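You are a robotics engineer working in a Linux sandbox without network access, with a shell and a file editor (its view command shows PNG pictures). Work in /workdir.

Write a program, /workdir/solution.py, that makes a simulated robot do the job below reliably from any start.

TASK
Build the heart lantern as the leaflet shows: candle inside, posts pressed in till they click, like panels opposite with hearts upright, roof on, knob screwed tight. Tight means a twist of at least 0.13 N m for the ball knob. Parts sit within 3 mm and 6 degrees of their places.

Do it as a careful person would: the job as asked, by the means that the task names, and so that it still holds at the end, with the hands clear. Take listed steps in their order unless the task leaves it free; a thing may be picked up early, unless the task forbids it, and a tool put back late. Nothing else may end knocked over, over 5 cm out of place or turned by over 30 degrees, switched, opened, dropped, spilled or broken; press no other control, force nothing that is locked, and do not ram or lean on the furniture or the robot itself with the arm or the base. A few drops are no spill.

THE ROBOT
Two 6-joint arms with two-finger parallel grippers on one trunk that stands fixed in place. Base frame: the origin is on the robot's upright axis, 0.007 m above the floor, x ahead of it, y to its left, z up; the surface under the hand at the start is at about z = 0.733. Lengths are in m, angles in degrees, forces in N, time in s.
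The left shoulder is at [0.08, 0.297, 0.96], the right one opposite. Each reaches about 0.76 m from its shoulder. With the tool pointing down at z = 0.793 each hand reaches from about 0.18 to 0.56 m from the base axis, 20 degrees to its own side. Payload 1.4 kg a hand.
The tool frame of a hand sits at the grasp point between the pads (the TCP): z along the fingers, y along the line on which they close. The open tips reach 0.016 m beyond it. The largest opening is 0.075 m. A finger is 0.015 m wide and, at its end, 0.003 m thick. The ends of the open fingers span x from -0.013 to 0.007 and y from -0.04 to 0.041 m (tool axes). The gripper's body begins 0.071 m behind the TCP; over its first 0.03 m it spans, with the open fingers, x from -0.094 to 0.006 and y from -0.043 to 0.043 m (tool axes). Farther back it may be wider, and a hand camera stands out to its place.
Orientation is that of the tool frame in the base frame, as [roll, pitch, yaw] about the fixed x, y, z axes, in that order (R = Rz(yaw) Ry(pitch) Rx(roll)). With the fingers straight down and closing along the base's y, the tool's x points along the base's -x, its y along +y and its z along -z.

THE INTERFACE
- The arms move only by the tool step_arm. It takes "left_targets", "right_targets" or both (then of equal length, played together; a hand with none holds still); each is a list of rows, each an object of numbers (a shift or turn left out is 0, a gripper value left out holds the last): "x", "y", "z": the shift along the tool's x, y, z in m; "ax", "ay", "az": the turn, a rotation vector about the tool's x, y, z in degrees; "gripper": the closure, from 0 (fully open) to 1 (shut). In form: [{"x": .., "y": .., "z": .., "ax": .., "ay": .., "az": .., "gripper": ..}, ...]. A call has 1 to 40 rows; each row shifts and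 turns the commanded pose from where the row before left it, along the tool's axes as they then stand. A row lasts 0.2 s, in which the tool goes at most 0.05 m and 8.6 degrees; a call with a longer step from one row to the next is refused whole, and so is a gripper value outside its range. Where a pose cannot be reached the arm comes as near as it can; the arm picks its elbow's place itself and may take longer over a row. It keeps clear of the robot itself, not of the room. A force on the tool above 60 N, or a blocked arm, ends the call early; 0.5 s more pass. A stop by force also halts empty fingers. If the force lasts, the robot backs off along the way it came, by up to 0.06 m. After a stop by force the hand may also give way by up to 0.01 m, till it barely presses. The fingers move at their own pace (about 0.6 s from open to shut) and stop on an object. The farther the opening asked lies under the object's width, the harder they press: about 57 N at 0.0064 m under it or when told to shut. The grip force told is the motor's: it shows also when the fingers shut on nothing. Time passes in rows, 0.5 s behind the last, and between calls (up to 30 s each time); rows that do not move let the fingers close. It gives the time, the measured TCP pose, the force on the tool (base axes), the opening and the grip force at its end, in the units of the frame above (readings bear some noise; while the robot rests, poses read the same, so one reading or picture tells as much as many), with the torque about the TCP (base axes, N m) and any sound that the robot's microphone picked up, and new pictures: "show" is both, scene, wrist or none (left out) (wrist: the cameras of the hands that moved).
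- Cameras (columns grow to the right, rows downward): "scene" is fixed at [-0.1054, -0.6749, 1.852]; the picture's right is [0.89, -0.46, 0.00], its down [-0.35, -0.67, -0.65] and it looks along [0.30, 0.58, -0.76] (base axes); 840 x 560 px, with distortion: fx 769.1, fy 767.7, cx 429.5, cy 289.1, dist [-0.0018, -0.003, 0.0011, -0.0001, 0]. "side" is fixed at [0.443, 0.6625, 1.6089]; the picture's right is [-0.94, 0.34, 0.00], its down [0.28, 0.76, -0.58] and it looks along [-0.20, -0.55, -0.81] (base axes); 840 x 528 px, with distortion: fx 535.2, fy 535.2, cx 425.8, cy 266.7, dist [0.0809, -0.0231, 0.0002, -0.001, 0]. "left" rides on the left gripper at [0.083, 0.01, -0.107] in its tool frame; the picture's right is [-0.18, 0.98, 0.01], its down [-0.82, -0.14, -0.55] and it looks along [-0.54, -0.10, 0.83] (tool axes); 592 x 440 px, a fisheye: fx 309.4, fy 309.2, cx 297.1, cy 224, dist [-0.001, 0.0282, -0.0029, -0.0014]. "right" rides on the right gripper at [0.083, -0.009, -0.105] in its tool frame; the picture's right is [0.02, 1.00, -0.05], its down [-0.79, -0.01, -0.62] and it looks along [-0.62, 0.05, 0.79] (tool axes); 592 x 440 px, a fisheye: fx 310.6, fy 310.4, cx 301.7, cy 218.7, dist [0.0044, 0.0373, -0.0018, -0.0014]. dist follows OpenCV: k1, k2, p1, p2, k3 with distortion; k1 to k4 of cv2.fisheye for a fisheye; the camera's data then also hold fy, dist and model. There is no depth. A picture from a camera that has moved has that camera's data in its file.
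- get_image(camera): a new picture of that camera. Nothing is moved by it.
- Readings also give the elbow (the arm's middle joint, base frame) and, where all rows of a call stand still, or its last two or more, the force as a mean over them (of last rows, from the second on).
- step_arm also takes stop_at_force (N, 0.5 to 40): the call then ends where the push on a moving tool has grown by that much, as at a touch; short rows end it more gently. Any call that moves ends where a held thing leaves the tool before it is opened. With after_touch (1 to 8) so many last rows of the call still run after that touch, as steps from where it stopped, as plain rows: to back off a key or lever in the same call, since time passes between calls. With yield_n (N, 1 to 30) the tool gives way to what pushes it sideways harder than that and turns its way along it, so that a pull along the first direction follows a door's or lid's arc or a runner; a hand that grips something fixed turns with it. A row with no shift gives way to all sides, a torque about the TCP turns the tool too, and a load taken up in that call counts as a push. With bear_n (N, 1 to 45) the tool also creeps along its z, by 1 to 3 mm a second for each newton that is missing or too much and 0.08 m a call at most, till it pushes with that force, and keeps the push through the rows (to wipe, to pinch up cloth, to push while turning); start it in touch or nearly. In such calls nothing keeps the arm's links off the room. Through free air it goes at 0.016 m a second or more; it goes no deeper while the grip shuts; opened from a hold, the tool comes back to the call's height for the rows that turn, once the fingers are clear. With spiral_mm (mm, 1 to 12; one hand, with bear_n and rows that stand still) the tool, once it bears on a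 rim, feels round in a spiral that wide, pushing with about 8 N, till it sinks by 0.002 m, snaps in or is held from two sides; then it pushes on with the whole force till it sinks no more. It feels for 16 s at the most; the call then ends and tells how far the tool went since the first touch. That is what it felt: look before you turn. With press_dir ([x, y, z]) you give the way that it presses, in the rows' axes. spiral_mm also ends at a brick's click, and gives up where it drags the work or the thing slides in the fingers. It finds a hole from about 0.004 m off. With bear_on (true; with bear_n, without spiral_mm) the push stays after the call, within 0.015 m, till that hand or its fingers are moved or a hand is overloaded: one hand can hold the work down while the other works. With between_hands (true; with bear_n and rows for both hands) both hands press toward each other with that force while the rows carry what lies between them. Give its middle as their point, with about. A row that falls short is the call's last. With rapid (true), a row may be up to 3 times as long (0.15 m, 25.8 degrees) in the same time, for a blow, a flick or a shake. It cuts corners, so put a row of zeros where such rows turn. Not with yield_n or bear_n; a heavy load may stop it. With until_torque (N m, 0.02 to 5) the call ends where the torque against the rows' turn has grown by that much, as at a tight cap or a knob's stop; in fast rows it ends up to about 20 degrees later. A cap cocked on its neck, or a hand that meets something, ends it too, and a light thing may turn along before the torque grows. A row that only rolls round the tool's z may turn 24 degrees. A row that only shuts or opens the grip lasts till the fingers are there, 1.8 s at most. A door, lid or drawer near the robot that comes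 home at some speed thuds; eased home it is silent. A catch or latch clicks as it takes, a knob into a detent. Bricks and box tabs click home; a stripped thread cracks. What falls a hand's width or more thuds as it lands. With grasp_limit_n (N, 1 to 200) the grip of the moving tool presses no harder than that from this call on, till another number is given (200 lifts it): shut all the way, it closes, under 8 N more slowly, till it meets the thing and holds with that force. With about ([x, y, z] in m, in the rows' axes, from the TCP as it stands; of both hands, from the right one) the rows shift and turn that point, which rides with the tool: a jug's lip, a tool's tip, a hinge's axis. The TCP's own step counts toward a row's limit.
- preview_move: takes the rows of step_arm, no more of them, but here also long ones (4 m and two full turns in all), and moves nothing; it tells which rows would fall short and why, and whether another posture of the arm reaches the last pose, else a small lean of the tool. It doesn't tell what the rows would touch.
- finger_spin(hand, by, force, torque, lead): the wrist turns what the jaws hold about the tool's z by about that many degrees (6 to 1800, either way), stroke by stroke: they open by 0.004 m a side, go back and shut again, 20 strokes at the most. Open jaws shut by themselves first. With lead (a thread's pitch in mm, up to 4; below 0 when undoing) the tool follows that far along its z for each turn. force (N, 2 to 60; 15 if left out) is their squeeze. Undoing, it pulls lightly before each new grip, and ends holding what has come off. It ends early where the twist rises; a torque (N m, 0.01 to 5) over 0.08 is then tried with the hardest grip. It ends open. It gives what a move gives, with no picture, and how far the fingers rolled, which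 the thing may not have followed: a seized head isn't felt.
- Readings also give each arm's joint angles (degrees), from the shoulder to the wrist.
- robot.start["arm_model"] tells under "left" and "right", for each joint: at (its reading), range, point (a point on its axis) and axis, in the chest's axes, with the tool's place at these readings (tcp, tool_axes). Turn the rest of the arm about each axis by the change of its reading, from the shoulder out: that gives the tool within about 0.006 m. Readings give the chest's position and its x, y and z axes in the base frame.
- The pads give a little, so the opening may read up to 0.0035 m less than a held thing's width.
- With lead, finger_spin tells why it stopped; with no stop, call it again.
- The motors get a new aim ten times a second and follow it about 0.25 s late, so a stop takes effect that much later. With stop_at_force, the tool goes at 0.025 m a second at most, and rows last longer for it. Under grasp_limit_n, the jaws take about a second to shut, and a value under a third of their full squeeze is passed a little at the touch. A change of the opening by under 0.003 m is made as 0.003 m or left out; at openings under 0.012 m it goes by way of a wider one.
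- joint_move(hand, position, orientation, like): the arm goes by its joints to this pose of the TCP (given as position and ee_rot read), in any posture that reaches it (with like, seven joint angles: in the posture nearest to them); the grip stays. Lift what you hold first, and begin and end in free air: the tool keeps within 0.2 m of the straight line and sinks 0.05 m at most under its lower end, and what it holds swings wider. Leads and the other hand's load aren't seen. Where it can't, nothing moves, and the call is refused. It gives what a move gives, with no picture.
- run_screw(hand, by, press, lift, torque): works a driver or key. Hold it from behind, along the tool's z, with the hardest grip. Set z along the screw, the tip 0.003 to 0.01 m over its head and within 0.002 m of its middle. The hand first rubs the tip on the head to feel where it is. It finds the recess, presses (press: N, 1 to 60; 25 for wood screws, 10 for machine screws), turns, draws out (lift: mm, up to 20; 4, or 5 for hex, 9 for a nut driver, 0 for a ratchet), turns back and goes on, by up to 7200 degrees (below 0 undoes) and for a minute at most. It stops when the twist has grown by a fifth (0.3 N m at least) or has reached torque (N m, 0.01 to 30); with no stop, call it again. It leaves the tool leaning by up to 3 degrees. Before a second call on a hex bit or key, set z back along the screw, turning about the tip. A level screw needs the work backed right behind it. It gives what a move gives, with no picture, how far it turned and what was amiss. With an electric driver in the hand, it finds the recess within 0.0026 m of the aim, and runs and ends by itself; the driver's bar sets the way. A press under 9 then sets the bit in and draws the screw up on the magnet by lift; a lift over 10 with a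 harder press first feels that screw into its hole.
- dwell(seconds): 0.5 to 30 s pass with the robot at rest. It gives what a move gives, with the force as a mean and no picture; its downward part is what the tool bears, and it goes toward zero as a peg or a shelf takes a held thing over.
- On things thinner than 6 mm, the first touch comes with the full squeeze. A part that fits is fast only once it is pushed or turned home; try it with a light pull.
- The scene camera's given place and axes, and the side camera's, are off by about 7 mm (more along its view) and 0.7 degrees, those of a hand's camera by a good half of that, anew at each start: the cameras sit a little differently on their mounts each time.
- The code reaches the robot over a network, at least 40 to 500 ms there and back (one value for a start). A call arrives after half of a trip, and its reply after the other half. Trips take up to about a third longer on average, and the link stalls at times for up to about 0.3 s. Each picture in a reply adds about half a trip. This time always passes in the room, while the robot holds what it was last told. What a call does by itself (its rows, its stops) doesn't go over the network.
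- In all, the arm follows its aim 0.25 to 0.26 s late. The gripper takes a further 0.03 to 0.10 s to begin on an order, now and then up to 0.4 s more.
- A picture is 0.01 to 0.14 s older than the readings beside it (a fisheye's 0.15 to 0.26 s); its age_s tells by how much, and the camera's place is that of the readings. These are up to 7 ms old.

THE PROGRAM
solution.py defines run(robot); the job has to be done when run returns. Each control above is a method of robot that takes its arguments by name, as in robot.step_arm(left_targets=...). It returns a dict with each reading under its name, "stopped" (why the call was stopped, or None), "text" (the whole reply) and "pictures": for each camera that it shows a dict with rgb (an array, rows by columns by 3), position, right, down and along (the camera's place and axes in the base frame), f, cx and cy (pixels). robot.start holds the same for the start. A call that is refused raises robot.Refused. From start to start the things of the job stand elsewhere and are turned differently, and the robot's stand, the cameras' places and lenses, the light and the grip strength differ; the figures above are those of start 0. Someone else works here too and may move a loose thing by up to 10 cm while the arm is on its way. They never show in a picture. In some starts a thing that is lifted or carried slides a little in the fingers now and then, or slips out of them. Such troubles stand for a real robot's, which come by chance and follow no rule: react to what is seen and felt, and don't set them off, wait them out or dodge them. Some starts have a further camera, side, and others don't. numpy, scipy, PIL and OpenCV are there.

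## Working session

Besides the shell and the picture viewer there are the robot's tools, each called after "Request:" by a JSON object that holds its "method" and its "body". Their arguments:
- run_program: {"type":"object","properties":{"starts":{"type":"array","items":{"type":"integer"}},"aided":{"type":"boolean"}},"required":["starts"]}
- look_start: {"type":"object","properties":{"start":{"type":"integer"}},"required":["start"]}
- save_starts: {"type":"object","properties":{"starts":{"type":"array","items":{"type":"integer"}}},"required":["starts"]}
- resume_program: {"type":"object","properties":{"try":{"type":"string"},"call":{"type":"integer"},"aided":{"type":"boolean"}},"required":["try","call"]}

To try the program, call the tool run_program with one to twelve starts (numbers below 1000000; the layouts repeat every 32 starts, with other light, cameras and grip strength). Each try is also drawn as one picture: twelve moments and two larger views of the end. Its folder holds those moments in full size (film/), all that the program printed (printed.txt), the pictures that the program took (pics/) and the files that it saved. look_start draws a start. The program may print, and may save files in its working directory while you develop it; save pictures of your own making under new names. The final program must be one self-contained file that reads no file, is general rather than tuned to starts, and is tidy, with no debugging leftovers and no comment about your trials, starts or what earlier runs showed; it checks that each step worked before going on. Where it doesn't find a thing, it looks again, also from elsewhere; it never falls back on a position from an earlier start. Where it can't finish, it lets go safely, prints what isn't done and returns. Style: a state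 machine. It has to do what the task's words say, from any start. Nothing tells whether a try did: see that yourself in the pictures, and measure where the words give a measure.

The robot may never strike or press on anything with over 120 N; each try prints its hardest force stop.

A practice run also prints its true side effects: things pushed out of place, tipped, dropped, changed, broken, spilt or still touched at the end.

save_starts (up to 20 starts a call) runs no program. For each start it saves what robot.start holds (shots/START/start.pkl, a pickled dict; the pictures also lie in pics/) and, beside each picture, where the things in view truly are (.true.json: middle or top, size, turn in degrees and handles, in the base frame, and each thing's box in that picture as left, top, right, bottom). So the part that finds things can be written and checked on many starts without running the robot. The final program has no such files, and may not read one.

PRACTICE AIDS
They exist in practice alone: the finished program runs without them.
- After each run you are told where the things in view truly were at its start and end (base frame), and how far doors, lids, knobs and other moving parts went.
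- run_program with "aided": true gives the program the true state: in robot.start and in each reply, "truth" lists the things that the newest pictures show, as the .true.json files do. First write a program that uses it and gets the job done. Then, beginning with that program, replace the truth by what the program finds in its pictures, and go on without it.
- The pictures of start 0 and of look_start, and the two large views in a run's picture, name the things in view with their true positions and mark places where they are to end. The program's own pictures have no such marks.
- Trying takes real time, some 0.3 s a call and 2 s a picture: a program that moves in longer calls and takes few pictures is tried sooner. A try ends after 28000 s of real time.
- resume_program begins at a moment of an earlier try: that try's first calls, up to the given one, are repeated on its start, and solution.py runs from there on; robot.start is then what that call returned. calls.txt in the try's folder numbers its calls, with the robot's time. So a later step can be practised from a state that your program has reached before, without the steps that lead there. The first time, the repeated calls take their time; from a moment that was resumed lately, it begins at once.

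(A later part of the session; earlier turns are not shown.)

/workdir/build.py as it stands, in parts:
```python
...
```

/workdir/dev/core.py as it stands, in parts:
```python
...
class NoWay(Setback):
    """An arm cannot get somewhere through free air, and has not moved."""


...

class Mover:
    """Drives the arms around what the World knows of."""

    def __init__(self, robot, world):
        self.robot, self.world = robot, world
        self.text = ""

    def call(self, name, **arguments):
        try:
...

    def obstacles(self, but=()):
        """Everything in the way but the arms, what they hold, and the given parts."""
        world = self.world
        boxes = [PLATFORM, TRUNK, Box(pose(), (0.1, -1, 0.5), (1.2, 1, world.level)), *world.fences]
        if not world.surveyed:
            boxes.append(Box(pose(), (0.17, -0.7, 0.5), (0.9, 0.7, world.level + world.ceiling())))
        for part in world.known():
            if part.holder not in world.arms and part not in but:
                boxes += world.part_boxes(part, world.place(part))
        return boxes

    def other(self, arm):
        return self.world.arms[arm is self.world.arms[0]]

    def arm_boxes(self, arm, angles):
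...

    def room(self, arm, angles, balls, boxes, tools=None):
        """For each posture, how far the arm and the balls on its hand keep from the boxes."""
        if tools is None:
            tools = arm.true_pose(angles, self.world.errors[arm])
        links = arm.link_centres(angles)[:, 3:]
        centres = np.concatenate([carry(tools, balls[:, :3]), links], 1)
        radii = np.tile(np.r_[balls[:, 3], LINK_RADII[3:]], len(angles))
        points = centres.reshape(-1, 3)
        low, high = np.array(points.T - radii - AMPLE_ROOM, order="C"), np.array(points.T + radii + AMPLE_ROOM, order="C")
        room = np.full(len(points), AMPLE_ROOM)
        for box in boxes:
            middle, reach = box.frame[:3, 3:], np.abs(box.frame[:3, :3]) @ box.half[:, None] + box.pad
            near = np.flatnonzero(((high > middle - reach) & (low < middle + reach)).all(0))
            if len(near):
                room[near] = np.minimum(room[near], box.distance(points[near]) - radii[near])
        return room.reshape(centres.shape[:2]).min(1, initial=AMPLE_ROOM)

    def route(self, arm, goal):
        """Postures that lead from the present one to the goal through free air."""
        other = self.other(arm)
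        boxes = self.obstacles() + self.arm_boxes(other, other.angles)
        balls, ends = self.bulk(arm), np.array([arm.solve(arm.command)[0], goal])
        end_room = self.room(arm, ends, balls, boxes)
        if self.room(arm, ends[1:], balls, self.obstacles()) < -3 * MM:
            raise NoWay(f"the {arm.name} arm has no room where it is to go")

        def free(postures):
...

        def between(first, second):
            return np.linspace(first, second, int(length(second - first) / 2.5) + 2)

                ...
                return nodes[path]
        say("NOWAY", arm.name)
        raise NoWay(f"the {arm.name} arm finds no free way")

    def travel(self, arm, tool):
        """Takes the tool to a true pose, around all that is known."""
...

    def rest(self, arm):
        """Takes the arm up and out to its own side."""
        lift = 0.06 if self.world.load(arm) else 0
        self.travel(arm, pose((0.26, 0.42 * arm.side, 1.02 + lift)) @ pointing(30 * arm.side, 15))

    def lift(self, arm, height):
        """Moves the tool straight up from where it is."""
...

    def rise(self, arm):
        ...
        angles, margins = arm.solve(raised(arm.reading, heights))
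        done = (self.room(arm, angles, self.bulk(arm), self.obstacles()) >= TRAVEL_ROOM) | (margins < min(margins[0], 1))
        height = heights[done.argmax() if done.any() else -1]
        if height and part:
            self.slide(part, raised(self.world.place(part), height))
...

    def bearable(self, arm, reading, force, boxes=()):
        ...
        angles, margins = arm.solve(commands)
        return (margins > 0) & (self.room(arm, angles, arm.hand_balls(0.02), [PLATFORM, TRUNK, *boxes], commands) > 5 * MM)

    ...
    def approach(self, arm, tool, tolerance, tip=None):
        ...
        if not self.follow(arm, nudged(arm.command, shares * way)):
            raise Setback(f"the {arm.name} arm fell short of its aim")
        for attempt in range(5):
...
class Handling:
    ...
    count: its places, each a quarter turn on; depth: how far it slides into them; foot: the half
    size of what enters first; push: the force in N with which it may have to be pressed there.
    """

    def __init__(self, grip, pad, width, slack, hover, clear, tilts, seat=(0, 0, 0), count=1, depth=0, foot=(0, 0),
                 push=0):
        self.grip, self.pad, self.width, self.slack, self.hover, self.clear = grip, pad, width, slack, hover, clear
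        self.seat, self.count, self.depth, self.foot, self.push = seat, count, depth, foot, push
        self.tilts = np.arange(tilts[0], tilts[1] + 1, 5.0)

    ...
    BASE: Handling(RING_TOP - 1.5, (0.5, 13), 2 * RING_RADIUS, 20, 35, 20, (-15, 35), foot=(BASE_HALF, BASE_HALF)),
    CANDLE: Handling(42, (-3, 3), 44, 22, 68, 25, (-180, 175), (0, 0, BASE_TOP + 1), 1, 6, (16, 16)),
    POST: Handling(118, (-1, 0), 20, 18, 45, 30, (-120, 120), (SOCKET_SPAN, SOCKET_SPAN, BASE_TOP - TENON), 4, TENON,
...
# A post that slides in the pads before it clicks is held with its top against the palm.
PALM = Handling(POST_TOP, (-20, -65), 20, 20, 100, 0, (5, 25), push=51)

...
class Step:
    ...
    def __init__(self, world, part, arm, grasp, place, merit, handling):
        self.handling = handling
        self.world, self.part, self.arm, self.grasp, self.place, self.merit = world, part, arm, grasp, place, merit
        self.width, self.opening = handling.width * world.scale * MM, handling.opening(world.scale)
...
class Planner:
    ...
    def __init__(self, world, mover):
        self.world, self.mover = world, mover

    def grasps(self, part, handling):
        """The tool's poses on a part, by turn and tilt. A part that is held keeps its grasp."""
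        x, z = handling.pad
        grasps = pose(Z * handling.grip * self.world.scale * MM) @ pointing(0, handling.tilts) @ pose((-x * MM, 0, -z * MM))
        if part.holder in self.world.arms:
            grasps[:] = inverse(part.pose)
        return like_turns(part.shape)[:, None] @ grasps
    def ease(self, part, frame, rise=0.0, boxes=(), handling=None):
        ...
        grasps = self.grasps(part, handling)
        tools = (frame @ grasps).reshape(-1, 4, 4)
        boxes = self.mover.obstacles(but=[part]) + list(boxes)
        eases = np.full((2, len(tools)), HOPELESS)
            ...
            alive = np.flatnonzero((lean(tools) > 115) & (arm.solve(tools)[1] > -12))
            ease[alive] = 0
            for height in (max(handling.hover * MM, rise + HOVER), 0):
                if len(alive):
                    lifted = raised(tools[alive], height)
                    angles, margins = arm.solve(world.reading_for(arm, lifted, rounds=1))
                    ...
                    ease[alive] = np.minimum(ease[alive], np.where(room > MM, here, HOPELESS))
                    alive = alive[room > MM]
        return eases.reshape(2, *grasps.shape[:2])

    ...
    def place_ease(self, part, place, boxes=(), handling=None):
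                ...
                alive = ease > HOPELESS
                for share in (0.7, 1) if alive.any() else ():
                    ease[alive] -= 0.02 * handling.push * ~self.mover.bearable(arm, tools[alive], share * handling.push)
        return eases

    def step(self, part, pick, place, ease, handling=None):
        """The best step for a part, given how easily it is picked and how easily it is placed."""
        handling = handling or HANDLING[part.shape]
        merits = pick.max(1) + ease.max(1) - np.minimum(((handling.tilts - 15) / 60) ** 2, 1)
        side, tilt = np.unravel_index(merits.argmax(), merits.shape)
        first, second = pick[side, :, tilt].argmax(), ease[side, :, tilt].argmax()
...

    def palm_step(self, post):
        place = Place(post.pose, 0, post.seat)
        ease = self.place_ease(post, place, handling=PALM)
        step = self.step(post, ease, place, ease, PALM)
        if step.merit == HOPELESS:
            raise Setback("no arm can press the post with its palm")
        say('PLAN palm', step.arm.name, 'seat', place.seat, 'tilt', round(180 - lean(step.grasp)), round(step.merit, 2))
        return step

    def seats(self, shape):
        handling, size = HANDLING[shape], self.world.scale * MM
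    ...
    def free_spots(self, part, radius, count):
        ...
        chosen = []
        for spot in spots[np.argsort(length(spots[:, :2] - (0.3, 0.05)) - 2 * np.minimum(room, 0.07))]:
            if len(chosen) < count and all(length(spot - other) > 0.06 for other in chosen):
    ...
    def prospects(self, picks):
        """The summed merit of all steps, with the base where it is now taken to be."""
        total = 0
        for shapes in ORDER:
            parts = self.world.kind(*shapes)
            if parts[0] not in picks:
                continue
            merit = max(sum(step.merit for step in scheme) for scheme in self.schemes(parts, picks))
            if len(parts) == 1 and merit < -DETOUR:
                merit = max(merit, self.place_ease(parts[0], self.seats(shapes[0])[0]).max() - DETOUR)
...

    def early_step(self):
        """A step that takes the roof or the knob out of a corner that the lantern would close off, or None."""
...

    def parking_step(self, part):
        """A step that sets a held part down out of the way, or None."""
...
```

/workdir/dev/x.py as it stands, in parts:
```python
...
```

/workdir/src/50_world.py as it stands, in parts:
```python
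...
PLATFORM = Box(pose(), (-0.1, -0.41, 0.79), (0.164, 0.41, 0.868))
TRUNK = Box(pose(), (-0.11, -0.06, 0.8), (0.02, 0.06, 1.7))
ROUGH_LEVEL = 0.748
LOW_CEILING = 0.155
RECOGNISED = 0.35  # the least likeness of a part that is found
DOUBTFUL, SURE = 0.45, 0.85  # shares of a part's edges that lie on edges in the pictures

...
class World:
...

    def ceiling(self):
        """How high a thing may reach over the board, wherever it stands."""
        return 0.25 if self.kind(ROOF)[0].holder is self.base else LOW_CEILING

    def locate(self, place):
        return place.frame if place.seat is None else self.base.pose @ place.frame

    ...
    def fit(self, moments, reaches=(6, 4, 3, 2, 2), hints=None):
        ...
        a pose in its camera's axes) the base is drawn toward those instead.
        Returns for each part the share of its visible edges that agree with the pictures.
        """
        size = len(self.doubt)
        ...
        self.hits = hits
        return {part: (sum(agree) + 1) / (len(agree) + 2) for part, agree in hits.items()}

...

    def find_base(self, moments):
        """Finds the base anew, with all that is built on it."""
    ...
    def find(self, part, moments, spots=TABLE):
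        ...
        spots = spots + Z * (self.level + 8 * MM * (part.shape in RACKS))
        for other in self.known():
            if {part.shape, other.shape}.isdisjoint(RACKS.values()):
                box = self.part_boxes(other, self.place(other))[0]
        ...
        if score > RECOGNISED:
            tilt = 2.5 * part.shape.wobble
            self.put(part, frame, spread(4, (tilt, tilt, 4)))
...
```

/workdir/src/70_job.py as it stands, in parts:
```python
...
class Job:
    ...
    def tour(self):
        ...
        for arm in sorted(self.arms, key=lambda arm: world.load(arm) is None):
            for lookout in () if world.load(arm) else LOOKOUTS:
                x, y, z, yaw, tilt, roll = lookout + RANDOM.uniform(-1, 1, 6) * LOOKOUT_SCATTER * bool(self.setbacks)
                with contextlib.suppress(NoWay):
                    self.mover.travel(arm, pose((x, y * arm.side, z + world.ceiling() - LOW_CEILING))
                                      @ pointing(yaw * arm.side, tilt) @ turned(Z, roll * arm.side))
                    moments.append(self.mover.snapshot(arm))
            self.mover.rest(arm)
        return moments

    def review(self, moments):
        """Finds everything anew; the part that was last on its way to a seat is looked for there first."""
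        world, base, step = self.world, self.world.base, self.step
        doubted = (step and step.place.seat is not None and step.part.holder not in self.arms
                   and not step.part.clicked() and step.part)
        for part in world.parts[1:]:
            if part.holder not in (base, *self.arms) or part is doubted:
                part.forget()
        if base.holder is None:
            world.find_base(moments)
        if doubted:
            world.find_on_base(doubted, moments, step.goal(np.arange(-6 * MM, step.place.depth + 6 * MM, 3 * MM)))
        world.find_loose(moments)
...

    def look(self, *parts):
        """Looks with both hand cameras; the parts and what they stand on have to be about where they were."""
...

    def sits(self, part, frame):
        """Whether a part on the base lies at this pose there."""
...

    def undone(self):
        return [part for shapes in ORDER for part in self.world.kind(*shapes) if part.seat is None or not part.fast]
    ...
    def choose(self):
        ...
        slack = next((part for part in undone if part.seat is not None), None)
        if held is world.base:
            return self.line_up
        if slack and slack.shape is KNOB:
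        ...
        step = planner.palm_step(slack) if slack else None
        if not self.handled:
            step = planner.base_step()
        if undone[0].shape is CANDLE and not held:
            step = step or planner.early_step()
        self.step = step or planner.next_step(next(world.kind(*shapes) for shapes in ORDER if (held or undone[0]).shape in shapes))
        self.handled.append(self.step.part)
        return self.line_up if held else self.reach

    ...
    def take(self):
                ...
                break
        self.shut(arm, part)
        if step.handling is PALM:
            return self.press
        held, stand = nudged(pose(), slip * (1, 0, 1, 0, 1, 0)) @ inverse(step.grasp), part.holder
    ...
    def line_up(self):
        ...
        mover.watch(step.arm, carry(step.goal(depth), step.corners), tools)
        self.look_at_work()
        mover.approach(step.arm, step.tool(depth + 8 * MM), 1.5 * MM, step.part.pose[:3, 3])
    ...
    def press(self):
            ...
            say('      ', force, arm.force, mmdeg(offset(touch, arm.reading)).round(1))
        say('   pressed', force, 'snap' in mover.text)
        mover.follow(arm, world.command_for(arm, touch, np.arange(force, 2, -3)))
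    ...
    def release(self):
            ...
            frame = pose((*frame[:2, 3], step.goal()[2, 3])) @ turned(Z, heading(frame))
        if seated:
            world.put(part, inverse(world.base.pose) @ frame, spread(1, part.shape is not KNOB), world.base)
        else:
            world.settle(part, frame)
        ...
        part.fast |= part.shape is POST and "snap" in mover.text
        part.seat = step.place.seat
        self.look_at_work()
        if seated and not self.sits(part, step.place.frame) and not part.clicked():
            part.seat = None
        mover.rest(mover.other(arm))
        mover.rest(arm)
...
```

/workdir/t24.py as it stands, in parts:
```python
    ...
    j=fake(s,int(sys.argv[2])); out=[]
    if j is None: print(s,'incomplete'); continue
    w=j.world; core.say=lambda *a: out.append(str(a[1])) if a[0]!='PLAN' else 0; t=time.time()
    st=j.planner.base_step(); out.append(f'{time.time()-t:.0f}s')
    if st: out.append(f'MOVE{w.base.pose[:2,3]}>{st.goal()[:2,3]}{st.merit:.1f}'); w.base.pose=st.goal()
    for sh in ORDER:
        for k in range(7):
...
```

```bash
cd /workdir && export OMP_NUM_THREADS=1 OPENBLAS_NUM_THREADS=1 && cat > /tmp/e.py <<'EOF'
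from ed import *
sub('''TRUNK = Box(pose(), (-0.11, -0.06, 0.8), (0.02, 0.06, 1.7))
''','''TORSO = [PLATFORM, Box(pose(), (-0.11, -0.06, 0.8), (0.02, 0.06, 1.7)),
         *(Box(pose((0.08, y, 0)), (0, 0, 0.87), (0.015, 0, 1.06), pad=0.045) for y in (0.297, -0.297))]
''')
sub("ROUGH_LEVEL = 0.748\nLOW_CEILING = 0.155\n","ROUGH_LEVEL = 0.748\n")
span('''
    def ceiling(self):''','''
    def locate(self''','')
sub("world.level + world.ceiling())))","world.level + 0.155)))")
span('    def obstacles(self','    def other(self','''    def obstacles(self, but=()):
        """Everything in the way but the arms, what they hold, and the given parts."""
        world = self.world
        boxes = [PLATFORM, Box(pose(), (0.1, -1, 0.5), (1.2, 1, world.level)), *world.fences]
        for part in world.known():
            if part.holder not in world.arms and part not in but:
                boxes += world.part_boxes(part, world.place(part))
        return boxes

    def unknown(self):
        """Where unseen parts may stand, as long as the table is not surveyed."""
        return [] if self.world.surveyed else [Box(pose(), (0.17, -0.7, 0.5), (0.9, 0.7, self.world.level + 0.155))]

''')
span('    def room(self, arm','        def between(','''    def room(self, arm, angles, balls, boxes, tools=None):
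        """For each posture, how far the arm and the balls on its hand keep from the boxes.

        The robot keeps its arms off its own body by their readings, so that counts too.
        """
        if tools is None:
            tools = arm.true_pose(angles, self.world.errors[arm])
        centres = np.concatenate([carry(tools, balls[:, :3]), arm.link_centres(angles)[:, 3:]], 1)
        return np.minimum(clearance(centres, np.r_[balls[:, 3], LINK_RADII[3:]], boxes),
                          clearance(carry(arm.forward(angles), balls[:, :3]), balls[:, 3] + 6 * MM, TORSO))

    def route(self, arm, goal, least_room):
        """Postures that lead from the present one to the goal through free air."""
        other = self.other(arm)
        balls, ends = self.bulk(arm), np.array([arm.solve(arm.command)[0], goal])
        if self.room(arm, ends[1:], balls, self.obstacles()) < least_room:
            raise NoWay(f"the {arm.name} arm has no room where it is to go")
        groups = [(boxes, self.room(arm, ends, balls, boxes))
                  for boxes in (self.obstacles() + self.arm_boxes(other, other.angles), self.unknown()) if boxes]

        def free(postures):
            gain = (length(postures[:, None] - ends) * 0.8 - 2) * MM
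            return np.all([self.room(arm, postures, balls, boxes) > np.minimum((end_room + gain).min(1), TRAVEL_ROOM)
                           for boxes, end_room in groups], 0)

''')
sub('''class Mover:''','''def clearance(centres, radii, boxes):
    """For each set of balls, how far it keeps from the boxes, up to AMPLE_ROOM."""
    points, radii = centres.reshape(-1, 3), np.tile(radii, len(centres))
    low, high = np.array(points.T - radii - AMPLE_ROOM, order="C"), np.array(points.T + radii + AMPLE_ROOM, order="C")
    room = np.full(len(points), AMPLE_ROOM)
    for box in boxes:
        middle, reach = box.frame[:3, 3:], np.abs(box.frame[:3, :3]) @ box.half[:, None] + box.pad
        near = np.flatnonzero(((high > middle - reach) & (low < middle + reach)).all(0))
        if len(near):
            room[near] = np.minimum(room[near], box.distance(points[near]) - radii[near])
    return room.reshape(centres.shape[:2]).min(1, initial=AMPLE_ROOM)


class Mover:''')
span('    def travel(self','    def rest(self','''    def travel(self, arm, tool, least_room=-3 * MM):
        """Takes the tool to a true pose, around all that is known."""
        arm.play = np.zeros(6)
        command = self.world.command_for(arm, self.world.reading_for(arm, tool))
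        goal = np.clip(arm.solve(command)[0], arm.limits[:, 0] + 1, arm.limits[:, 1] - 1)
        for _ in range(3):
            commands = []
            for first, second in itertools.pairwise(self.route(arm, goal, least_room)):
                postures = np.linspace(first, second, int(length(second - first) / 5) + 2)[1:]
                commands += [*arm.forward(postures), arm.forward(second)]
            if self.follow(arm, commands):
                return
        raise Setback(f"the {arm.name} arm fell short on its way")

''')
sub('''"""An arm cannot get somewhere through free air, and has not moved."""''','''"""An arm cannot get somewhere through free air."""''')
span('        lift = 0.06 if self.world.load(arm) else 0','    def lift(self','''        lift = 0.06 if self.world.load(arm) else 0
        self.travel(arm, pose((0.26 + lift, 0.42 * arm.side, 1.02 + lift)) @ pointing(30 * arm.side, 15 + 200 * lift))

''')
span('        done = (self.room(arm, angles, self.bulk','        if height and part','''        count = np.cumprod(margins[1:] > 3).sum() + 1
        clear = self.room(arm, angles[:count], self.bulk(arm), self.obstacles() + self.unknown()) >= TRAVEL_ROOM
        height = heights[clear.argmax() if clear.any() else count - 1]
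''')
sub("arm.hand_balls(0.02), [PLATFORM, TRUNK, *boxes], commands) > 5 * MM)","arm.hand_balls(0.02), boxes, commands) > 2 * MM)")
span('            for lookout in () if world.load(arm)','            self.mover.rest(arm)','''            for lookout in () if world.load(arm) else LOOKOUTS:
                x, y, z, yaw, tilt, roll = lookout + RANDOM.uniform(-1, 1, 6) * LOOKOUT_SCATTER * bool(self.setbacks)
                tool = pose((x, y * arm.side, z)) @ pointing(yaw * arm.side, tilt) @ turned(Z, roll * arm.side)
                for height in (0, 0.08):
                    with contextlib.suppress(NoWay):
                        self.mover.travel(arm, raised(tool, height), TRAVEL_ROOM * bool(world.known()))
                        moments.append(self.mover.snapshot(arm))
                        break
''')
span('    def review(self, moments)','    def look(self','''    def review(self, moments):
        """Finds anew what is not where it was; a part lost on its way to a seat is looked for there first."""
        world, step = self.world, self.step
        world.confirm(moments)
        part = step.part if step and step.taken and step.place.seat is not None else None
        if part and part.pose is None:
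            world.find_on_base(part, moments, step.goal(np.arange(-6 * MM, step.place.depth + 6 * MM, 3 * MM)))
        world.find_loose(moments)
        if part and part.holder is world.base:
            self.check_seat()

''')
span('    def sits(self, part, frame):','    def undone(self','''    def check_seat(self):
        """The step's part counts as seated only if it is seen to lie in its place."""
        part, place = self.step.part, self.step.place
        middle = pose(Z * HANDLING[part.shape].grip * MM / 2)
        miss = offset(place.frame @ middle, part.pose @ middle)
        if part.shape is KNOB:
            miss[2] = max(miss[2], 0)
        say('   SITS', mmdeg(miss))
        sits = length(miss[:3]) < 2.7 * MM and length(miss[3:5 + bool(part.shape.period)]) < 5.5 * DEG
        part.seat = place.seat if sits or part.clicked() else None

''')
sub('''        if seated and not self.sits(part, step.place.frame) and not part.clicked():
            part.seat = None
''','''        if seated:
            self.check_seat()
''')
sub("        part.seat = step.place.seat\n        self.look_at_work()","        self.look_at_work()")
sub('''        self.shut(arm, part)
        if step.handling is PALM''','''        self.shut(arm, part)
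        step.taken = True
        if step.handling is PALM''')
sub("        self.handling = handling\n","        self.handling, self.taken = handling, False\n")
sub('''            mover.rest(arm)
        return self.survey''','''            mover.rest(arm)
            mover.slacken(arm)
        return self.survey''')
sub('''    def find_base(self, moments):''','''    def confirm(self, moments):
        """Forgets the parts that new pictures do not show where they were."""
        for moment in moments:
            self.align(moment)
        for part in self.known():
            if part.holder is None:
                self.loosen(part, spread((2, 2, 0.3), (part.shape.wobble, part.shape.wobble, 1.5)))
        before = self.saved(moments[0])
        agreement = self.fit(moments)
        self.restore(before, moments[0])
        say('CONFIRM', *[f'{p.shape.name[:2]}{"*" * (p.holder is self.base)}{agreement[p] * 100:.0f}' for p in self.known()])
        if self.base.pose is None or (agreement[self.base] < DOUBTFUL and self.base.holder is None):
            self.find_base(moments)
            agreement.update({part: 1 for part in self.parts if part.holder is self.base})
        gone = [part for part in self.parts[1:]
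                if part.holder not in self.arms and agreement[part] < (CONFIRMED if part.seat is None else DOUBTFUL / 2)]
        for part in self.parts:
            if part in gone or part.holder in gone:
                part.forget()

    def find_base(self, moments):''')
sub("DOUBTFUL, SURE = 0.45, 0.85","DOUBTFUL, CONFIRMED, SURE = 0.45, 0.55, 0.85")
sub("{part: (sum(agree) + 1) / (len(agree) + 2) for part, agree in hits.items()}","{part: np.mean(agree) if len(agree) >= 10 else 1 for part, agree in hits.items()}")
sub("that agree with the pictures.\n","that agree with the pictures (1 if it is hidden).\n")
span('        for other in self.known():\n            if {part.shape','            tilt = 2.5','''        others = [self.part_boxes(other, self.place(other))[0] for other in self.known()
                  if {part.shape, other.shape}.isdisjoint(RACKS.values())]
        for box in others:
            spots = spots[box.distance(spots + Z * 10 * MM) > 8 * MM]
        frame, score = detect(part.shape, self.scale, spots, self.views(moments))
        part.score = score
        middle = self.part_boxes(part, frame)[0].frame[None, :3, 3]
        if score > RECOGNISED - 0.1 * (part.shape in CARRIERS) and all(box.distance(middle) > 3 * MM for box in others):
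''')
# palm
sub("PALM = Handling(POST_TOP, (-20, -65), 20, 20, 100, 0, (5, 25), push=51)","PALM = Handling(POST_TOP, (-14, -63), 20, 20, 95, 0, (5, 45), push=51)")
sub('''                for share in (0.7, 1) if alive.any() else ():
                    ease[alive] -= 0.02 * handling.push *''','''                for share in (0.55, 0.7, 0.85, 1) if alive.any() else ():
                    ease[alive] -= 0.015 * handling.push *''')
span('    def palm_step(self, post):','    def seats(self','''    def palm_step(self, post):
        place = Place(post.pose, 0, post.seat)
        ease = self.place_ease(post, place, handling=PALM) - PALM.tilts / 200
        step = self.step(post, ease, place, ease, PALM)
        if step.merit == HOPELESS:
            raise Setback("no arm can press the post with its palm")
        say('PLAN palm', step.arm.name, 'seat', place.seat, 'tilt', round(180 - lean(step.grasp)), round(step.merit, 2))
        return step

''')
sub('''        total = 0
        for shapes in ORDER:
            parts = self.world.kind(*shapes)
            if parts[0]''','''        post = self.world.kind(POST)[0]
        total = sum(self.place_ease(post, seat, handling=PALM).max() for seat in self.seats(POST))
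        for shapes in ORDER:
            parts = self.world.kind(*shapes)
            if parts[0]''')
sub('''                    alive = alive[room > MM]
''','''                    sights = (lifted @ arm.mount)[:, :3, 3] - middle
                    ease[alive] -= 0.4 * (PLATFORM.depth(middle, sights) < 1) * (room > MM)
                    alive = alive[room > MM]
''')
sub('''        tools = (frame @ grasps).reshape(-1, 4, 4)
''','''        tools, middle = (frame @ grasps).reshape(-1, 4, 4), (frame @ pose(Z * handling.grip * MM))[:3, 3]
''')
sub('''        say('   pressed', force''','''        if "snap" not in mover.text and step.handling is PALM:
            mover.shake_along(arm, world.command_for(arm, touch, np.full(10, force - 2)), 0.8)
        say('   pressed', force''')
EOF
PYTHONPATH=dev python3 /tmp/e.py; python3 build.py core
cat >> dev/cmp.py <<'EOF'
def state_at(d,n):
    fs=sorted(glob.glob(d+'/st/*.pkl'),key=lambda f:(int(f.split('/')[-1].split('_')[0]),os.path.getmtime(f)))
    return load([f for f in fs if int(f.split('/')[-1].split('_')[0])<=n][-1])
def tour_at(d,n,j,L):
    """the tour that ended at call n"""
    ms=[]
    for k in range(n,0,-1):
        if L[k][0]=='get_image':
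            if L[k-1][0]=='get_image' or len(ms)==16: break
            for a in j.arms: a.read(L[k-1][2])
            ms.insert(0,Moment(j.arms,[Picture(j.arms[L[k][1]['camera']=='right'],pic_at(d,k,L))]))
    return ms
core.say=print
EOF
cat > /tmp/o.py <<'EOF'
import sys; sys.path.insert(0,'/workdir/dev')
from cmp import *
for s,n in ((1003,99),(1003,249),(1003,458),(1002,689),(1000,645)):
    d=f'runs/030_start{s}'; L=calls(d); j=state_at(d,n-8); ms=tour_at(d,n,j,L); j.world.confirm(ms); j.world.find_loose(ms); print('  ',len(ms),[p.shape.name for p in j.world.parts if p.pose is None])
EOF
python3 /tmp/o.py
python3 - <<'EOF'
s=open('/workdir/t24.py').read()
s=s.replace("""else ''))
""","""else ''))
            if p.shape is POST and p.seat is not None:
                try: st=j.planner.palm_step(p); out[-1]+=f'/{st.arm.name[0]}{180-lean(st.grasp):.0f}'+(f'({st.merit:.1f})' if st.merit<-1.2 else '')
                except Setback: out.append('FAIL-palm')
""").replace("if a[0]!='PLAN'","if 'PLAN' not in a[0]").replace("print(s,'incomplete'); ","").replace("; out.append(f'{time.time()-t:.0f}s')","")
s=s.replace("print(s,*out,f'{time.time()-t:.0f}s',flush=True)","print(s,*[o.split('/')[-1] for o in out if any(k in o for k in ('(','MOVE','FAIL','RELAY','/'))],flush=True)")
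s=s.replace("    for sh in ORDER:","    st=j.planner.early_step()\n    if st: out.append('RELAY-early'); st.part.pose=st.goal()\n    for sh in ORDER:")
open('/workdir/t24.py','w').write(s)
EOF
(timeout 550 python3 t24.py "range(0,16)" 1 > /tmp/a.txt 2>&1 & timeout 550 python3 t24.py "[*range(16,32),33,36,41]" 1 > /tmp/b.txt 2>&1; wait); cat /tmp/a.txt /tmp/b.txt
```

```text
CONFIRM ba95 ca93 po83 po77 po88 po78 pi83 gr82 pi80 gr76 ro89 kn96 po84 pa82
   8 []
CONFIRM ba88 ca*86 po*84 po57 po69 po63 pi86 gr91 pi83 gr84 ro35 kn98 po82 pa86
   8 []
CONFIRM ba87 ca*86 po*82 po*86 po*89 po23 pi86 gr90 pi85 gr85 ro82 kn97 po59 pa86
   16 []
CONFIRM ba78 ca*100 po*85 po*62 po*62 po*67 pi*92 gr*97 pi*72 gr*100 ro*79 kn15 po97
   16 []
CONFIRM ba83 ca*89 po*76 po*86 po*85 po*78 pi85 gr82 pi85 gr88 ro79 kn95 po98 pa85
   16 []
0 MOVE[0.4  0.19]>[0.4  0.17]-0.0 l5 l5 l5 l5 FAIL-knob
2 r5 l10 l5 r5
3 r5 r10 r5 r5 paR40(-1.4)
5 l10 l5 l5 l5 RELAY-knL-10
6 l5 l5 l5 l5
7 MOVE[0.34 0.13]>[0.36 0.13]-0.0 caR-5(-1.7) l5 l5 l5 l5
8 FAIL-candle l20 l5 l5 l5
11 MOVE[ 0.28 -0.05]>[ 0.35 -0.  ]-0.0 l5 l5 l5 r5
13 l5(-1.6) l5 l5 l5
14 r5 r25 r15 r5 paL40(-1.8) paR60(-1.6)
15 l5 l5 l5 l10
17 MOVE[ 0.51 -0.05]>[0.43 0.  ]-0.0 r15 l5 r5 l20
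18 r5 r45(-4.6) r5 r5
20 l5 l5 l5 l5 RELAY-paL15 paL40(-1.1)
21 l5 l15 l10 FAIL-palm
22 l5(-3.1) l5 l5 l5
23 MOVE[ 0.48 -0.08]>[ 0.33 -0.04]-0.0 l10 l5 r5 r5
24 l5 l5 l5 l5 paL35(-0.7) RELAY-knR40
26 l5 l5 l10 l5
27 l5 l5 l5 l5
28 r5 r5 FAIL-palm r15(-1.3) paL55(-0.9)
29 RELAY-early r5 r15 l5 r5
30 r35 r5 r5 FAIL-palm
31 r5 r5 r20 r5 paR55(-0.9) paR60(-1.8)
36 MOVE[0.42 0.05]>[0.36 0.07]-0.0 l5 l5 l10 l5
```

```bash
cd /workdir && export OMP_NUM_THREADS=1 OPENBLAS_NUM_THREADS=1 && cat > /tmp/e.py <<'EOF'
from ed import *
sub("balls[:, 3] + 6 * MM, TORSO)","balls[:, 3], TORSO)")
sub("boxes, commands) > 2 * MM)","boxes, commands) > 6 * MM)")
sub("pad=0.045) for y","pad=0.05) for y")
EOF
PYTHONPATH=dev python3 /tmp/e.py; python3 build.py core; cat > /tmp/o.py <<'EOF'
import sys; sys.path.insert(0,'/workdir'); 
from t24 import *
for s in (21,28,30,18,22,13,31,3,14):
    j=fake(s,1); w=j.world; P=j.planner; post=w.kind(POST)[0]
    print(s,w.base.pose[:2,3],'pick',P.pick_ease(w.base).max().round(1),'palm',np.array([P.place_ease(post,q,handling=PALM).max() for q in P.seats(POST)]),'spots',*[q[:2] for q in P.free_spots(w.base,1.2*68*w.scale*MM,5)])
EOF
python3 /tmp/o.py; python3 t24.py "[0,8,7,5]" 1;  python3 t24.py "[0,8,7,5]" 2; python3 t24.py "[0,8,7,5]" 3
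```

```text
21 [0.48 0.11] pick -0.0 palm [-0. -0. -0. -0.] spots [0.3  0.05] [0.36 0.05] [0.33 0.11] [0.42 0.08] [ 0.33 -0.  ]
28 [ 0.46 -0.14] pick -0.0 palm [-0. -0. -0. -0.] spots [ 0.29 -0.13] [ 0.35 -0.15] [ 0.3  -0.19] [ 0.41 -0.17] [ 0.35 -0.21]
30 [ 0.48 -0.04] pick -0.0 palm [-0. -0. -0. -0.] spots [0.4  0.01] [ 0.38 -0.05] [0.37 0.06] [ 0.34 -0.1 ] [0.46 0.01]
18 [ 0.3 -0.2] pick -0.0 palm [-0.   -0.77 -0.   -0.  ] spots [ 0.3  -0.12] [ 0.3  -0.06] [ 0.34 -0.16] [ 0.4  -0.14] [ 0.29 -0.19]
22 [0.28 0.1 ] pick -0.0 palm [-1.53 -0.   -0.   -0.  ] spots [0.29 0.04] [0.35 0.03] [0.41 0.01]
13 [0.31 0.04] pick -0.0 palm [-0. -0. -0. -0.] spots [0.33 0.07] [0.39 0.09] [0.45 0.1 ]
31 [ 0.43 -0.14] pick -0.0 palm [-0. -0. -0. -0.] spots [ 0.38 -0.05] [ 0.36 -0.11] [ 0.43 -0.08] [ 0.49 -0.11] [ 0.42 -0.14]
3 [ 0.41 -0.14] pick -0.0 palm [-0. -0. -0. -0.] spots [ 0.31 -0.22] [ 0.42 -0.1 ] [ 0.36 -0.18] [ 0.35 -0.26]
14 [ 0.43 -0.07] pick -0.0 palm [-0.   -0.19 -0.   -0.  ] spots [ 0.35 -0.  ] [0.41 0.01] [ 0.35 -0.06] [ 0.41 -0.05] [0.47 0.02]
0 MOVE[0.4  0.19]>[0.4  0.17]-0.0 RELAY-early l5 l5 l5 l5
8 FAIL-candle l20 l5 l5 l5
7 MOVE[0.34 0.13]>[0.36 0.13]-0.0 caR-5(-1.7) l5 l5 l5 l5
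5 l10 l5 l5 l5 RELAY-knL-10
0 MOVE[0.4  0.19]>[0.4  0.17]-0.0 RELAY-early l5 l5 l5 l5
8 FAIL-candle l5 l5 FAIL-palm l5
7 caL-5(-1.5) l5 r5 l5 l5
5 l10 l5 l5 l5 RELAY-knL-20
0 MOVE[0.4  0.19]>[0.4  0.17]-0.0 l5 l5 l5 l5 FAIL-knob
8 FAIL-candle l25 l5 l5 l5
7 caL-25(-1.0) l5 l5 r5 l5 paL-20(-1.7)
5 l5 l10 l5 l5 RELAY-knL0(-0.9)
```

```bash
cd /workdir && export OMP_NUM_THREADS=1 OPENBLAS_NUM_THREADS=1 && cat > /tmp/o.py <<'EOF'
import sys; sys.path.insert(0,'/workdir'); 
from t24 import *
for s,seed,sh in ((8,1,CANDLE),(8,3,CANDLE),(0,3,KNOB)):
    j=fake(s,seed); w=j.world; P=j.planner; p=w.kind(sh)[0]; a=j.arms[0]; h=HANDLING[sh]
    T=(p.pose@P.grasps(p,h)).reshape(-1,4,4); T=T[lean(T)>115]; q,m=a.solve(w.reading_for(a,T)); B=a.hand_balls(h.opening(w.scale))
    if sh is KNOB: B=B[B[:,2]<0]
    c=np.concatenate([carry(T,B[:,:3]),a.link_centres(q)[:,3:]],1); R=np.r_[B[:,3],LINK_RADII[3:]]
    r1=clearance(c,R,[PLATFORM]); r2=clearance(c,R,j.mover.obstacles([p])[1:]); r3=clearance(carry(a.forward(q),B[:,:3]),B[:,3],TORSO)
    for k in np.argsort(-np.min([m/1000,r1,r2,r3],0))[:4]:
        print(s,'z',T[k,:3,2],'x',T[k,:3,0],q[k].round(0),m[k].round(0),(np.array([r1[k],r2[k],r3[k]])*1000).round(0),(PLATFORM.distance(c[k])-R).argmin()-len(B),(PLATFORM.distance(carry(a.forward(q[k]),B[:,:3]))-B[:,3]).argmin()-len(B))
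print(a.limits.T)
j=state_at('runs/030_start1000',100); print(j.step.part.shape.name,j.step.source()[:3],j.step.merit,j.world.place(j.step.part)[:3,3])
EOF
python3 /tmp/o.py
```

```text
8 z [-0.16 -0.07 -0.98] x [-0.89 -0.42  0.17] [  9.   9. 150.  30.  84.  32.] 10.0 [ 1.  8. -1.] -84 -76
8 z [-0.23 -0.11 -0.97] x [-0.88 -0.41  0.26] [  7.  14. 146.  33.  82.  30.] 14.0 [ 0. -4. -1.] -84 -76
8 z [-0.08 -0.04 -1.  ] x [-0.9  -0.42  0.09] [ 11.   4. 153.  27.  86.  35.] 7.0 [-3. 18. -4.] -34 -34
8 z [-0.41  0.29 -0.87] x [-0.71  0.5   0.5 ] [ 30.  32. 130.  49.  92.  -6.] 30.0 [-4.  0. -6.] -83 -67
8 z [-0.16 -0.07 -0.98] x [-0.89 -0.42  0.17] [  9.   9. 147.  33.  85.  31.] 13.0 [ 1. 10.  5.] -84 -84
8 z [-0.23 -0.11 -0.97] x [-0.88 -0.41  0.26] [  6.  14. 144.  36.  82.  29.] 16.0 [0. 1. 5.] -84 -84
8 z [-0.25 -0.04 -0.97] x [-0.95 -0.17  0.26] [ 11.  16. 141.  38.  85.  19.] 19.0 [ 9.  0. -3.] -84 -84
8 z [-0.28  0.2  -0.94] x [-0.77  0.54  0.34] [ 28.  22. 135.  44.  93.  -9.] 25.0 [-3.  1.  1.] -75 -83
0 z [-0.57  0.04 -0.82] x [-0.82  0.06  0.57] [ 14.  40. 129.  47.  85.   3.] 31.0 [23. 10.  8.] -67 -59
0 z [-0.54  0.19 -0.82] x [-0.77  0.27  0.57] [ 22.  41. 128.  48.  89.  -3.] 32.0 [16. 10.  1.] -59 -59
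0 z [-0.64  0.04 -0.77] x [-0.76  0.05  0.64] [ 14.  45. 125.  52.  85.   3.] 35.0 [25. -0. 10.] -67 -59
0 z [-0.61  0.21 -0.77] x [-0.72  0.25  0.64] [ 21.  46. 124.  53.  89.  -3.] 35.0 [18. -0.  4.] -59 -59
[[-148.  -88.    2.  -88.    2. -118.]
 [ 173.  118.  175.   88.  178.  118.]]
candle [[-0.99  0.13 -0.09  0.19]
 [ 0.13  0.99  0.01  0.24]
 [ 0.09  0.   -1.    0.8 ]] -0.1215563771262878 [0.19 0.24 0.75]
```

```bash
cd /workdir && export OMP_NUM_THREADS=1 OPENBLAS_NUM_THREADS=1 && cat > /tmp/e.py <<'EOF'
from ed import *
sub('''push: the force in N with which it may have to be pressed there.
''','''push: the force in N with which it may have to be pressed there;
    shortfalls: by how much less the fingers may reach over it where room is scarce.
''')
sub("                 push=0):","                 push=0, shortfalls=(0,)):")
sub("self.tilts = np.arange(tilts[0], tilts[1] + 1, 5.0)","self.tilts, self.shortfalls = grid(np.arange(tilts[0], tilts[1] + 1, 5), shortfalls).T")
sub("44, 22, 68, 25, (-180, 175), (0, 0, BASE_TOP + 1), 1, 6, (16, 16)),","44, 20, 68, 25, (-180, 175), (0, 0, BASE_TOP + 1), 1, 6, (16, 16),\n                     shortfalls=(0, 14)),")
sub('''        grasps = pose(Z * handling.grip * self.world.scale * MM) @ pointing(0, handling.tilts) @ pose((-x * MM, 0, -z * MM))
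''','''        pads = (X * x + np.outer(z + handling.shortfalls, Z)) * MM
        grasps = pose(Z * handling.grip * self.world.scale * MM) @ pointing(0, handling.tilts) @ pose(-pads)
''')
sub("- np.minimum(((handling.tilts - 15) / 60) ** 2, 1)\n","- np.minimum(((handling.tilts - 15) / 60) ** 2, 1) - handling.shortfalls / 25\n")
sub('''~self.mover.bearable(arm, tools[alive], share * handling.push)
''','''~self.mover.bearable(arm, tools[alive], share * handling.push)
            if handling is not PALM:
                eases += max(self.place_ease(part, Place(place.frame, 0, place.seat), boxes, PALM).max(), -5) / 2
''')
sub("        if part.holder in self.world.arms:\n            grasps[:]","        if part.holder in self.world.arms and handling is not PALM:\n            grasps[:]")
sub('''        post = self.world.kind(POST)[0]
        total = sum(self.place_ease(post, seat, handling=PALM).max() for seat in self.seats(POST))
''','''        total = 0
''')
sub('''for scheme in self.schemes(parts, picks))
''','''for scheme in self.schemes(parts, picks, crowded=POST in shapes))
''')
sub('''            ease[alive] = 0
''','''            ease[alive] = 0
            for failed in self.failed_tools:
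                ease[alive] -= 1.5 * (length(offset(failed, tools) * (25, 25, 5, 6, 6, 6))[alive] < 1)
''')
sub('''        self.world, self.mover = world, mover
''','''        self.world, self.mover = world, mover
        self.failed_tools = []  # poses that an arm fell short of
''')
sub('''        self.robot, self.world = robot, world
        self.text = ""
''','''        self.robot, self.world = robot, world
        self.text = ""
        self.unreached = []
''')
sub('''        self.failed_tools = []  # poses that an arm fell short of
''','')
sub('''for failed in self.failed_tools:
                ease[alive] -= 1.5 * (length(offset(failed, tools)''','''for tool in self.mover.unreached:
                ease[alive] -= 1.5 * (length(offset(tool, tools)''')
sub('''        raise Setback(f"the {arm.name} arm fell short on its way")''','''        self.unreached.append(tool)
        raise Setback(f"the {arm.name} arm fell short on its way")''')
sub('''            raise Setback(f"the {arm.name} arm fell short of its aim")''','''            self.unreached.append(tool)
            raise Setback(f"the {arm.name} arm fell short of its aim")''')
sub('''        say("NOWAY", arm.name)
''','''        say("NOWAY", arm.name)
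        self.unreached.append(arm.true_pose(goal, self.world.errors[arm]))
''')
span('    def early_step(self):','    def parking_step','''    def opening_step(self, base_may_move):
        """A step that readies the table before the building begins, or None.

        The base goes to a better spot if there is one, and before that the roof or the knob comes
        out of a corner that the lantern would close off.
        """
        world, size = self.world, self.world.scale * MM
        base_step = self.base_step() if base_may_move else None
        stand = base_step.goal() if base_step else world.base.pose
        lantern = [Box(stand, np.multiply((-60, -60, 0), size), np.multiply((60, 60, WALL_TOP), size))]
        for part in world.kind(ROOF, KNOB):
            seat, = self.seats(part.shape)
            if part.pose is not None and (later := self.pick_ease(part, lantern).max()) < -DETOUR:
                if step := self.detour(part, Place(stand @ seat.frame), later + DETOUR / 2, lantern):
                    say('PLAN', part.shape.name, step.arm.name, 'seat', None, 'tilt', round(180 - lean(step.grasp)), round(step.merit, 2))
                    return step
            lantern += world.part_boxes(part, stand @ seat.frame)
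        return base_step

''')
span('        if not self.handled:\n','        self.handled.append','''        if undone[0].shape is CANDLE and not held:
            step = planner.opening_step(world.base not in self.handled)
        shapes, = (shapes for shapes in ORDER if (held or undone[0]).shape in shapes)
        self.step = step or planner.next_step(world.kind(*shapes))
''')
sub('''        if held is world.base:
            return self.line_up''','''        if held and self.step.place.seat is None:
            return self.line_up''')
EOF
PYTHONPATH=dev python3 /tmp/e.py; python3 build.py dev/x.py; python3 - <<'EOF'
s=open('/workdir/t24.py').read()
a=s.index("    st=j.planner.base_step()"); b=s.index("    for sh in ORDER:")
s=s[:a]+"""    may=True
    for k in range(4):
        st=j.planner.opening_step(may)
        if not st: break
        out.append(f'MOVE{st.part.shape.name}{st.part.pose[:2,3]}>{st.goal()[:2,3]}'); st.part.pose=st.goal(); may&=st.part is not w.base
"""+s[b:]
open('/workdir/t24.py','w').write(s)
EOF
(timeout 560 python3 t24.py "range(0,16)" 3 > /tmp/a.txt 2>&1 & timeout 560 python3 t24.py "[*range(16,32),33,36,41]" 1 > /tmp/b.txt 2>&1; wait); cat /tmp/a.txt /tmp/b.txt | sed 's/ [lr]5\b//g'
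```

```text
0 MOVEbase[0.4  0.19]>[0.4  0.17] FAIL-knob
2 l10 paL50(-0.9)
3 r10 paR40(-1.4)
5 l10 RELAY-knL0(-0.9)
6
7 caL-25(-1.0) paL-20(-1.7)
8 MOVEbase[0.42 0.09]>[0.38 0.07] caL-10(-2.4) l20
11 MOVEbase[ 0.28 -0.05]>[ 0.3  -0.08](-3.1)
13
14 r20 r10 paR60(-1.6) paL35(-1.5)
15
17 MOVEbase[ 0.51 -0.05]>[0.43 0.  ] l20 r15
18 l45(-2.3)
20 RELAY-paL15 paL40(-1.1)
21 MOVEbase[0.48 0.11]>[0.3  0.05]
22(-3.1)
23 MOVEbase[ 0.48 -0.08]>[ 0.33 -0.04] l10
24 paL35(-0.7) RELAY-knR40
26 l10
27
28 MOVEbase[ 0.46 -0.14]>[ 0.29 -0.13](-1.6)
29 MOVEknob[ 0.4  -0.19]>[0.33 0.09] r15
30 MOVEbase[ 0.48 -0.04]>[0.4  0.01] l10 r10
31 r20 paR55(-0.9) paR60(-1.8)
36 MOVEbase[0.42 0.05]>[0.36 0.07] l10
```

```bash
cd /workdir && export OMP_NUM_THREADS=1 OPENBLAS_NUM_THREADS=1 && cat > /tmp/e.py <<'EOF'
from ed import *
sub("eases += max(self.place_ease(part, Place(place.frame, 0, place.seat), boxes, PALM).max(), -5) / 2","eases += 2 * max(self.place_ease(part, Place(place.frame, 0, place.seat), boxes, PALM).max(), -3)")
sub("length(spots[:, :2] - (0.3, 0.05))","length(spots[:, :2] - (0.35, 0.05))")
EOF
PYTHONPATH=dev python3 /tmp/e.py; python3 build.py dev/x.py; python3 t24.py "[11,18,22,28,13,21]" 1 | sed 's/ [lr]5\b//g'
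```

```text
11 MOVEbase[ 0.28 -0.05]>[ 0.31 -0.02]
18 l45(-2.3)
22 MOVEbase[0.28 0.1 ]>[0.35 0.03] r10
28 MOVEbase[ 0.46 -0.14]>[ 0.35 -0.15]
13
21 MOVEbase[0.48 0.11]>[0.35 0.05]
```

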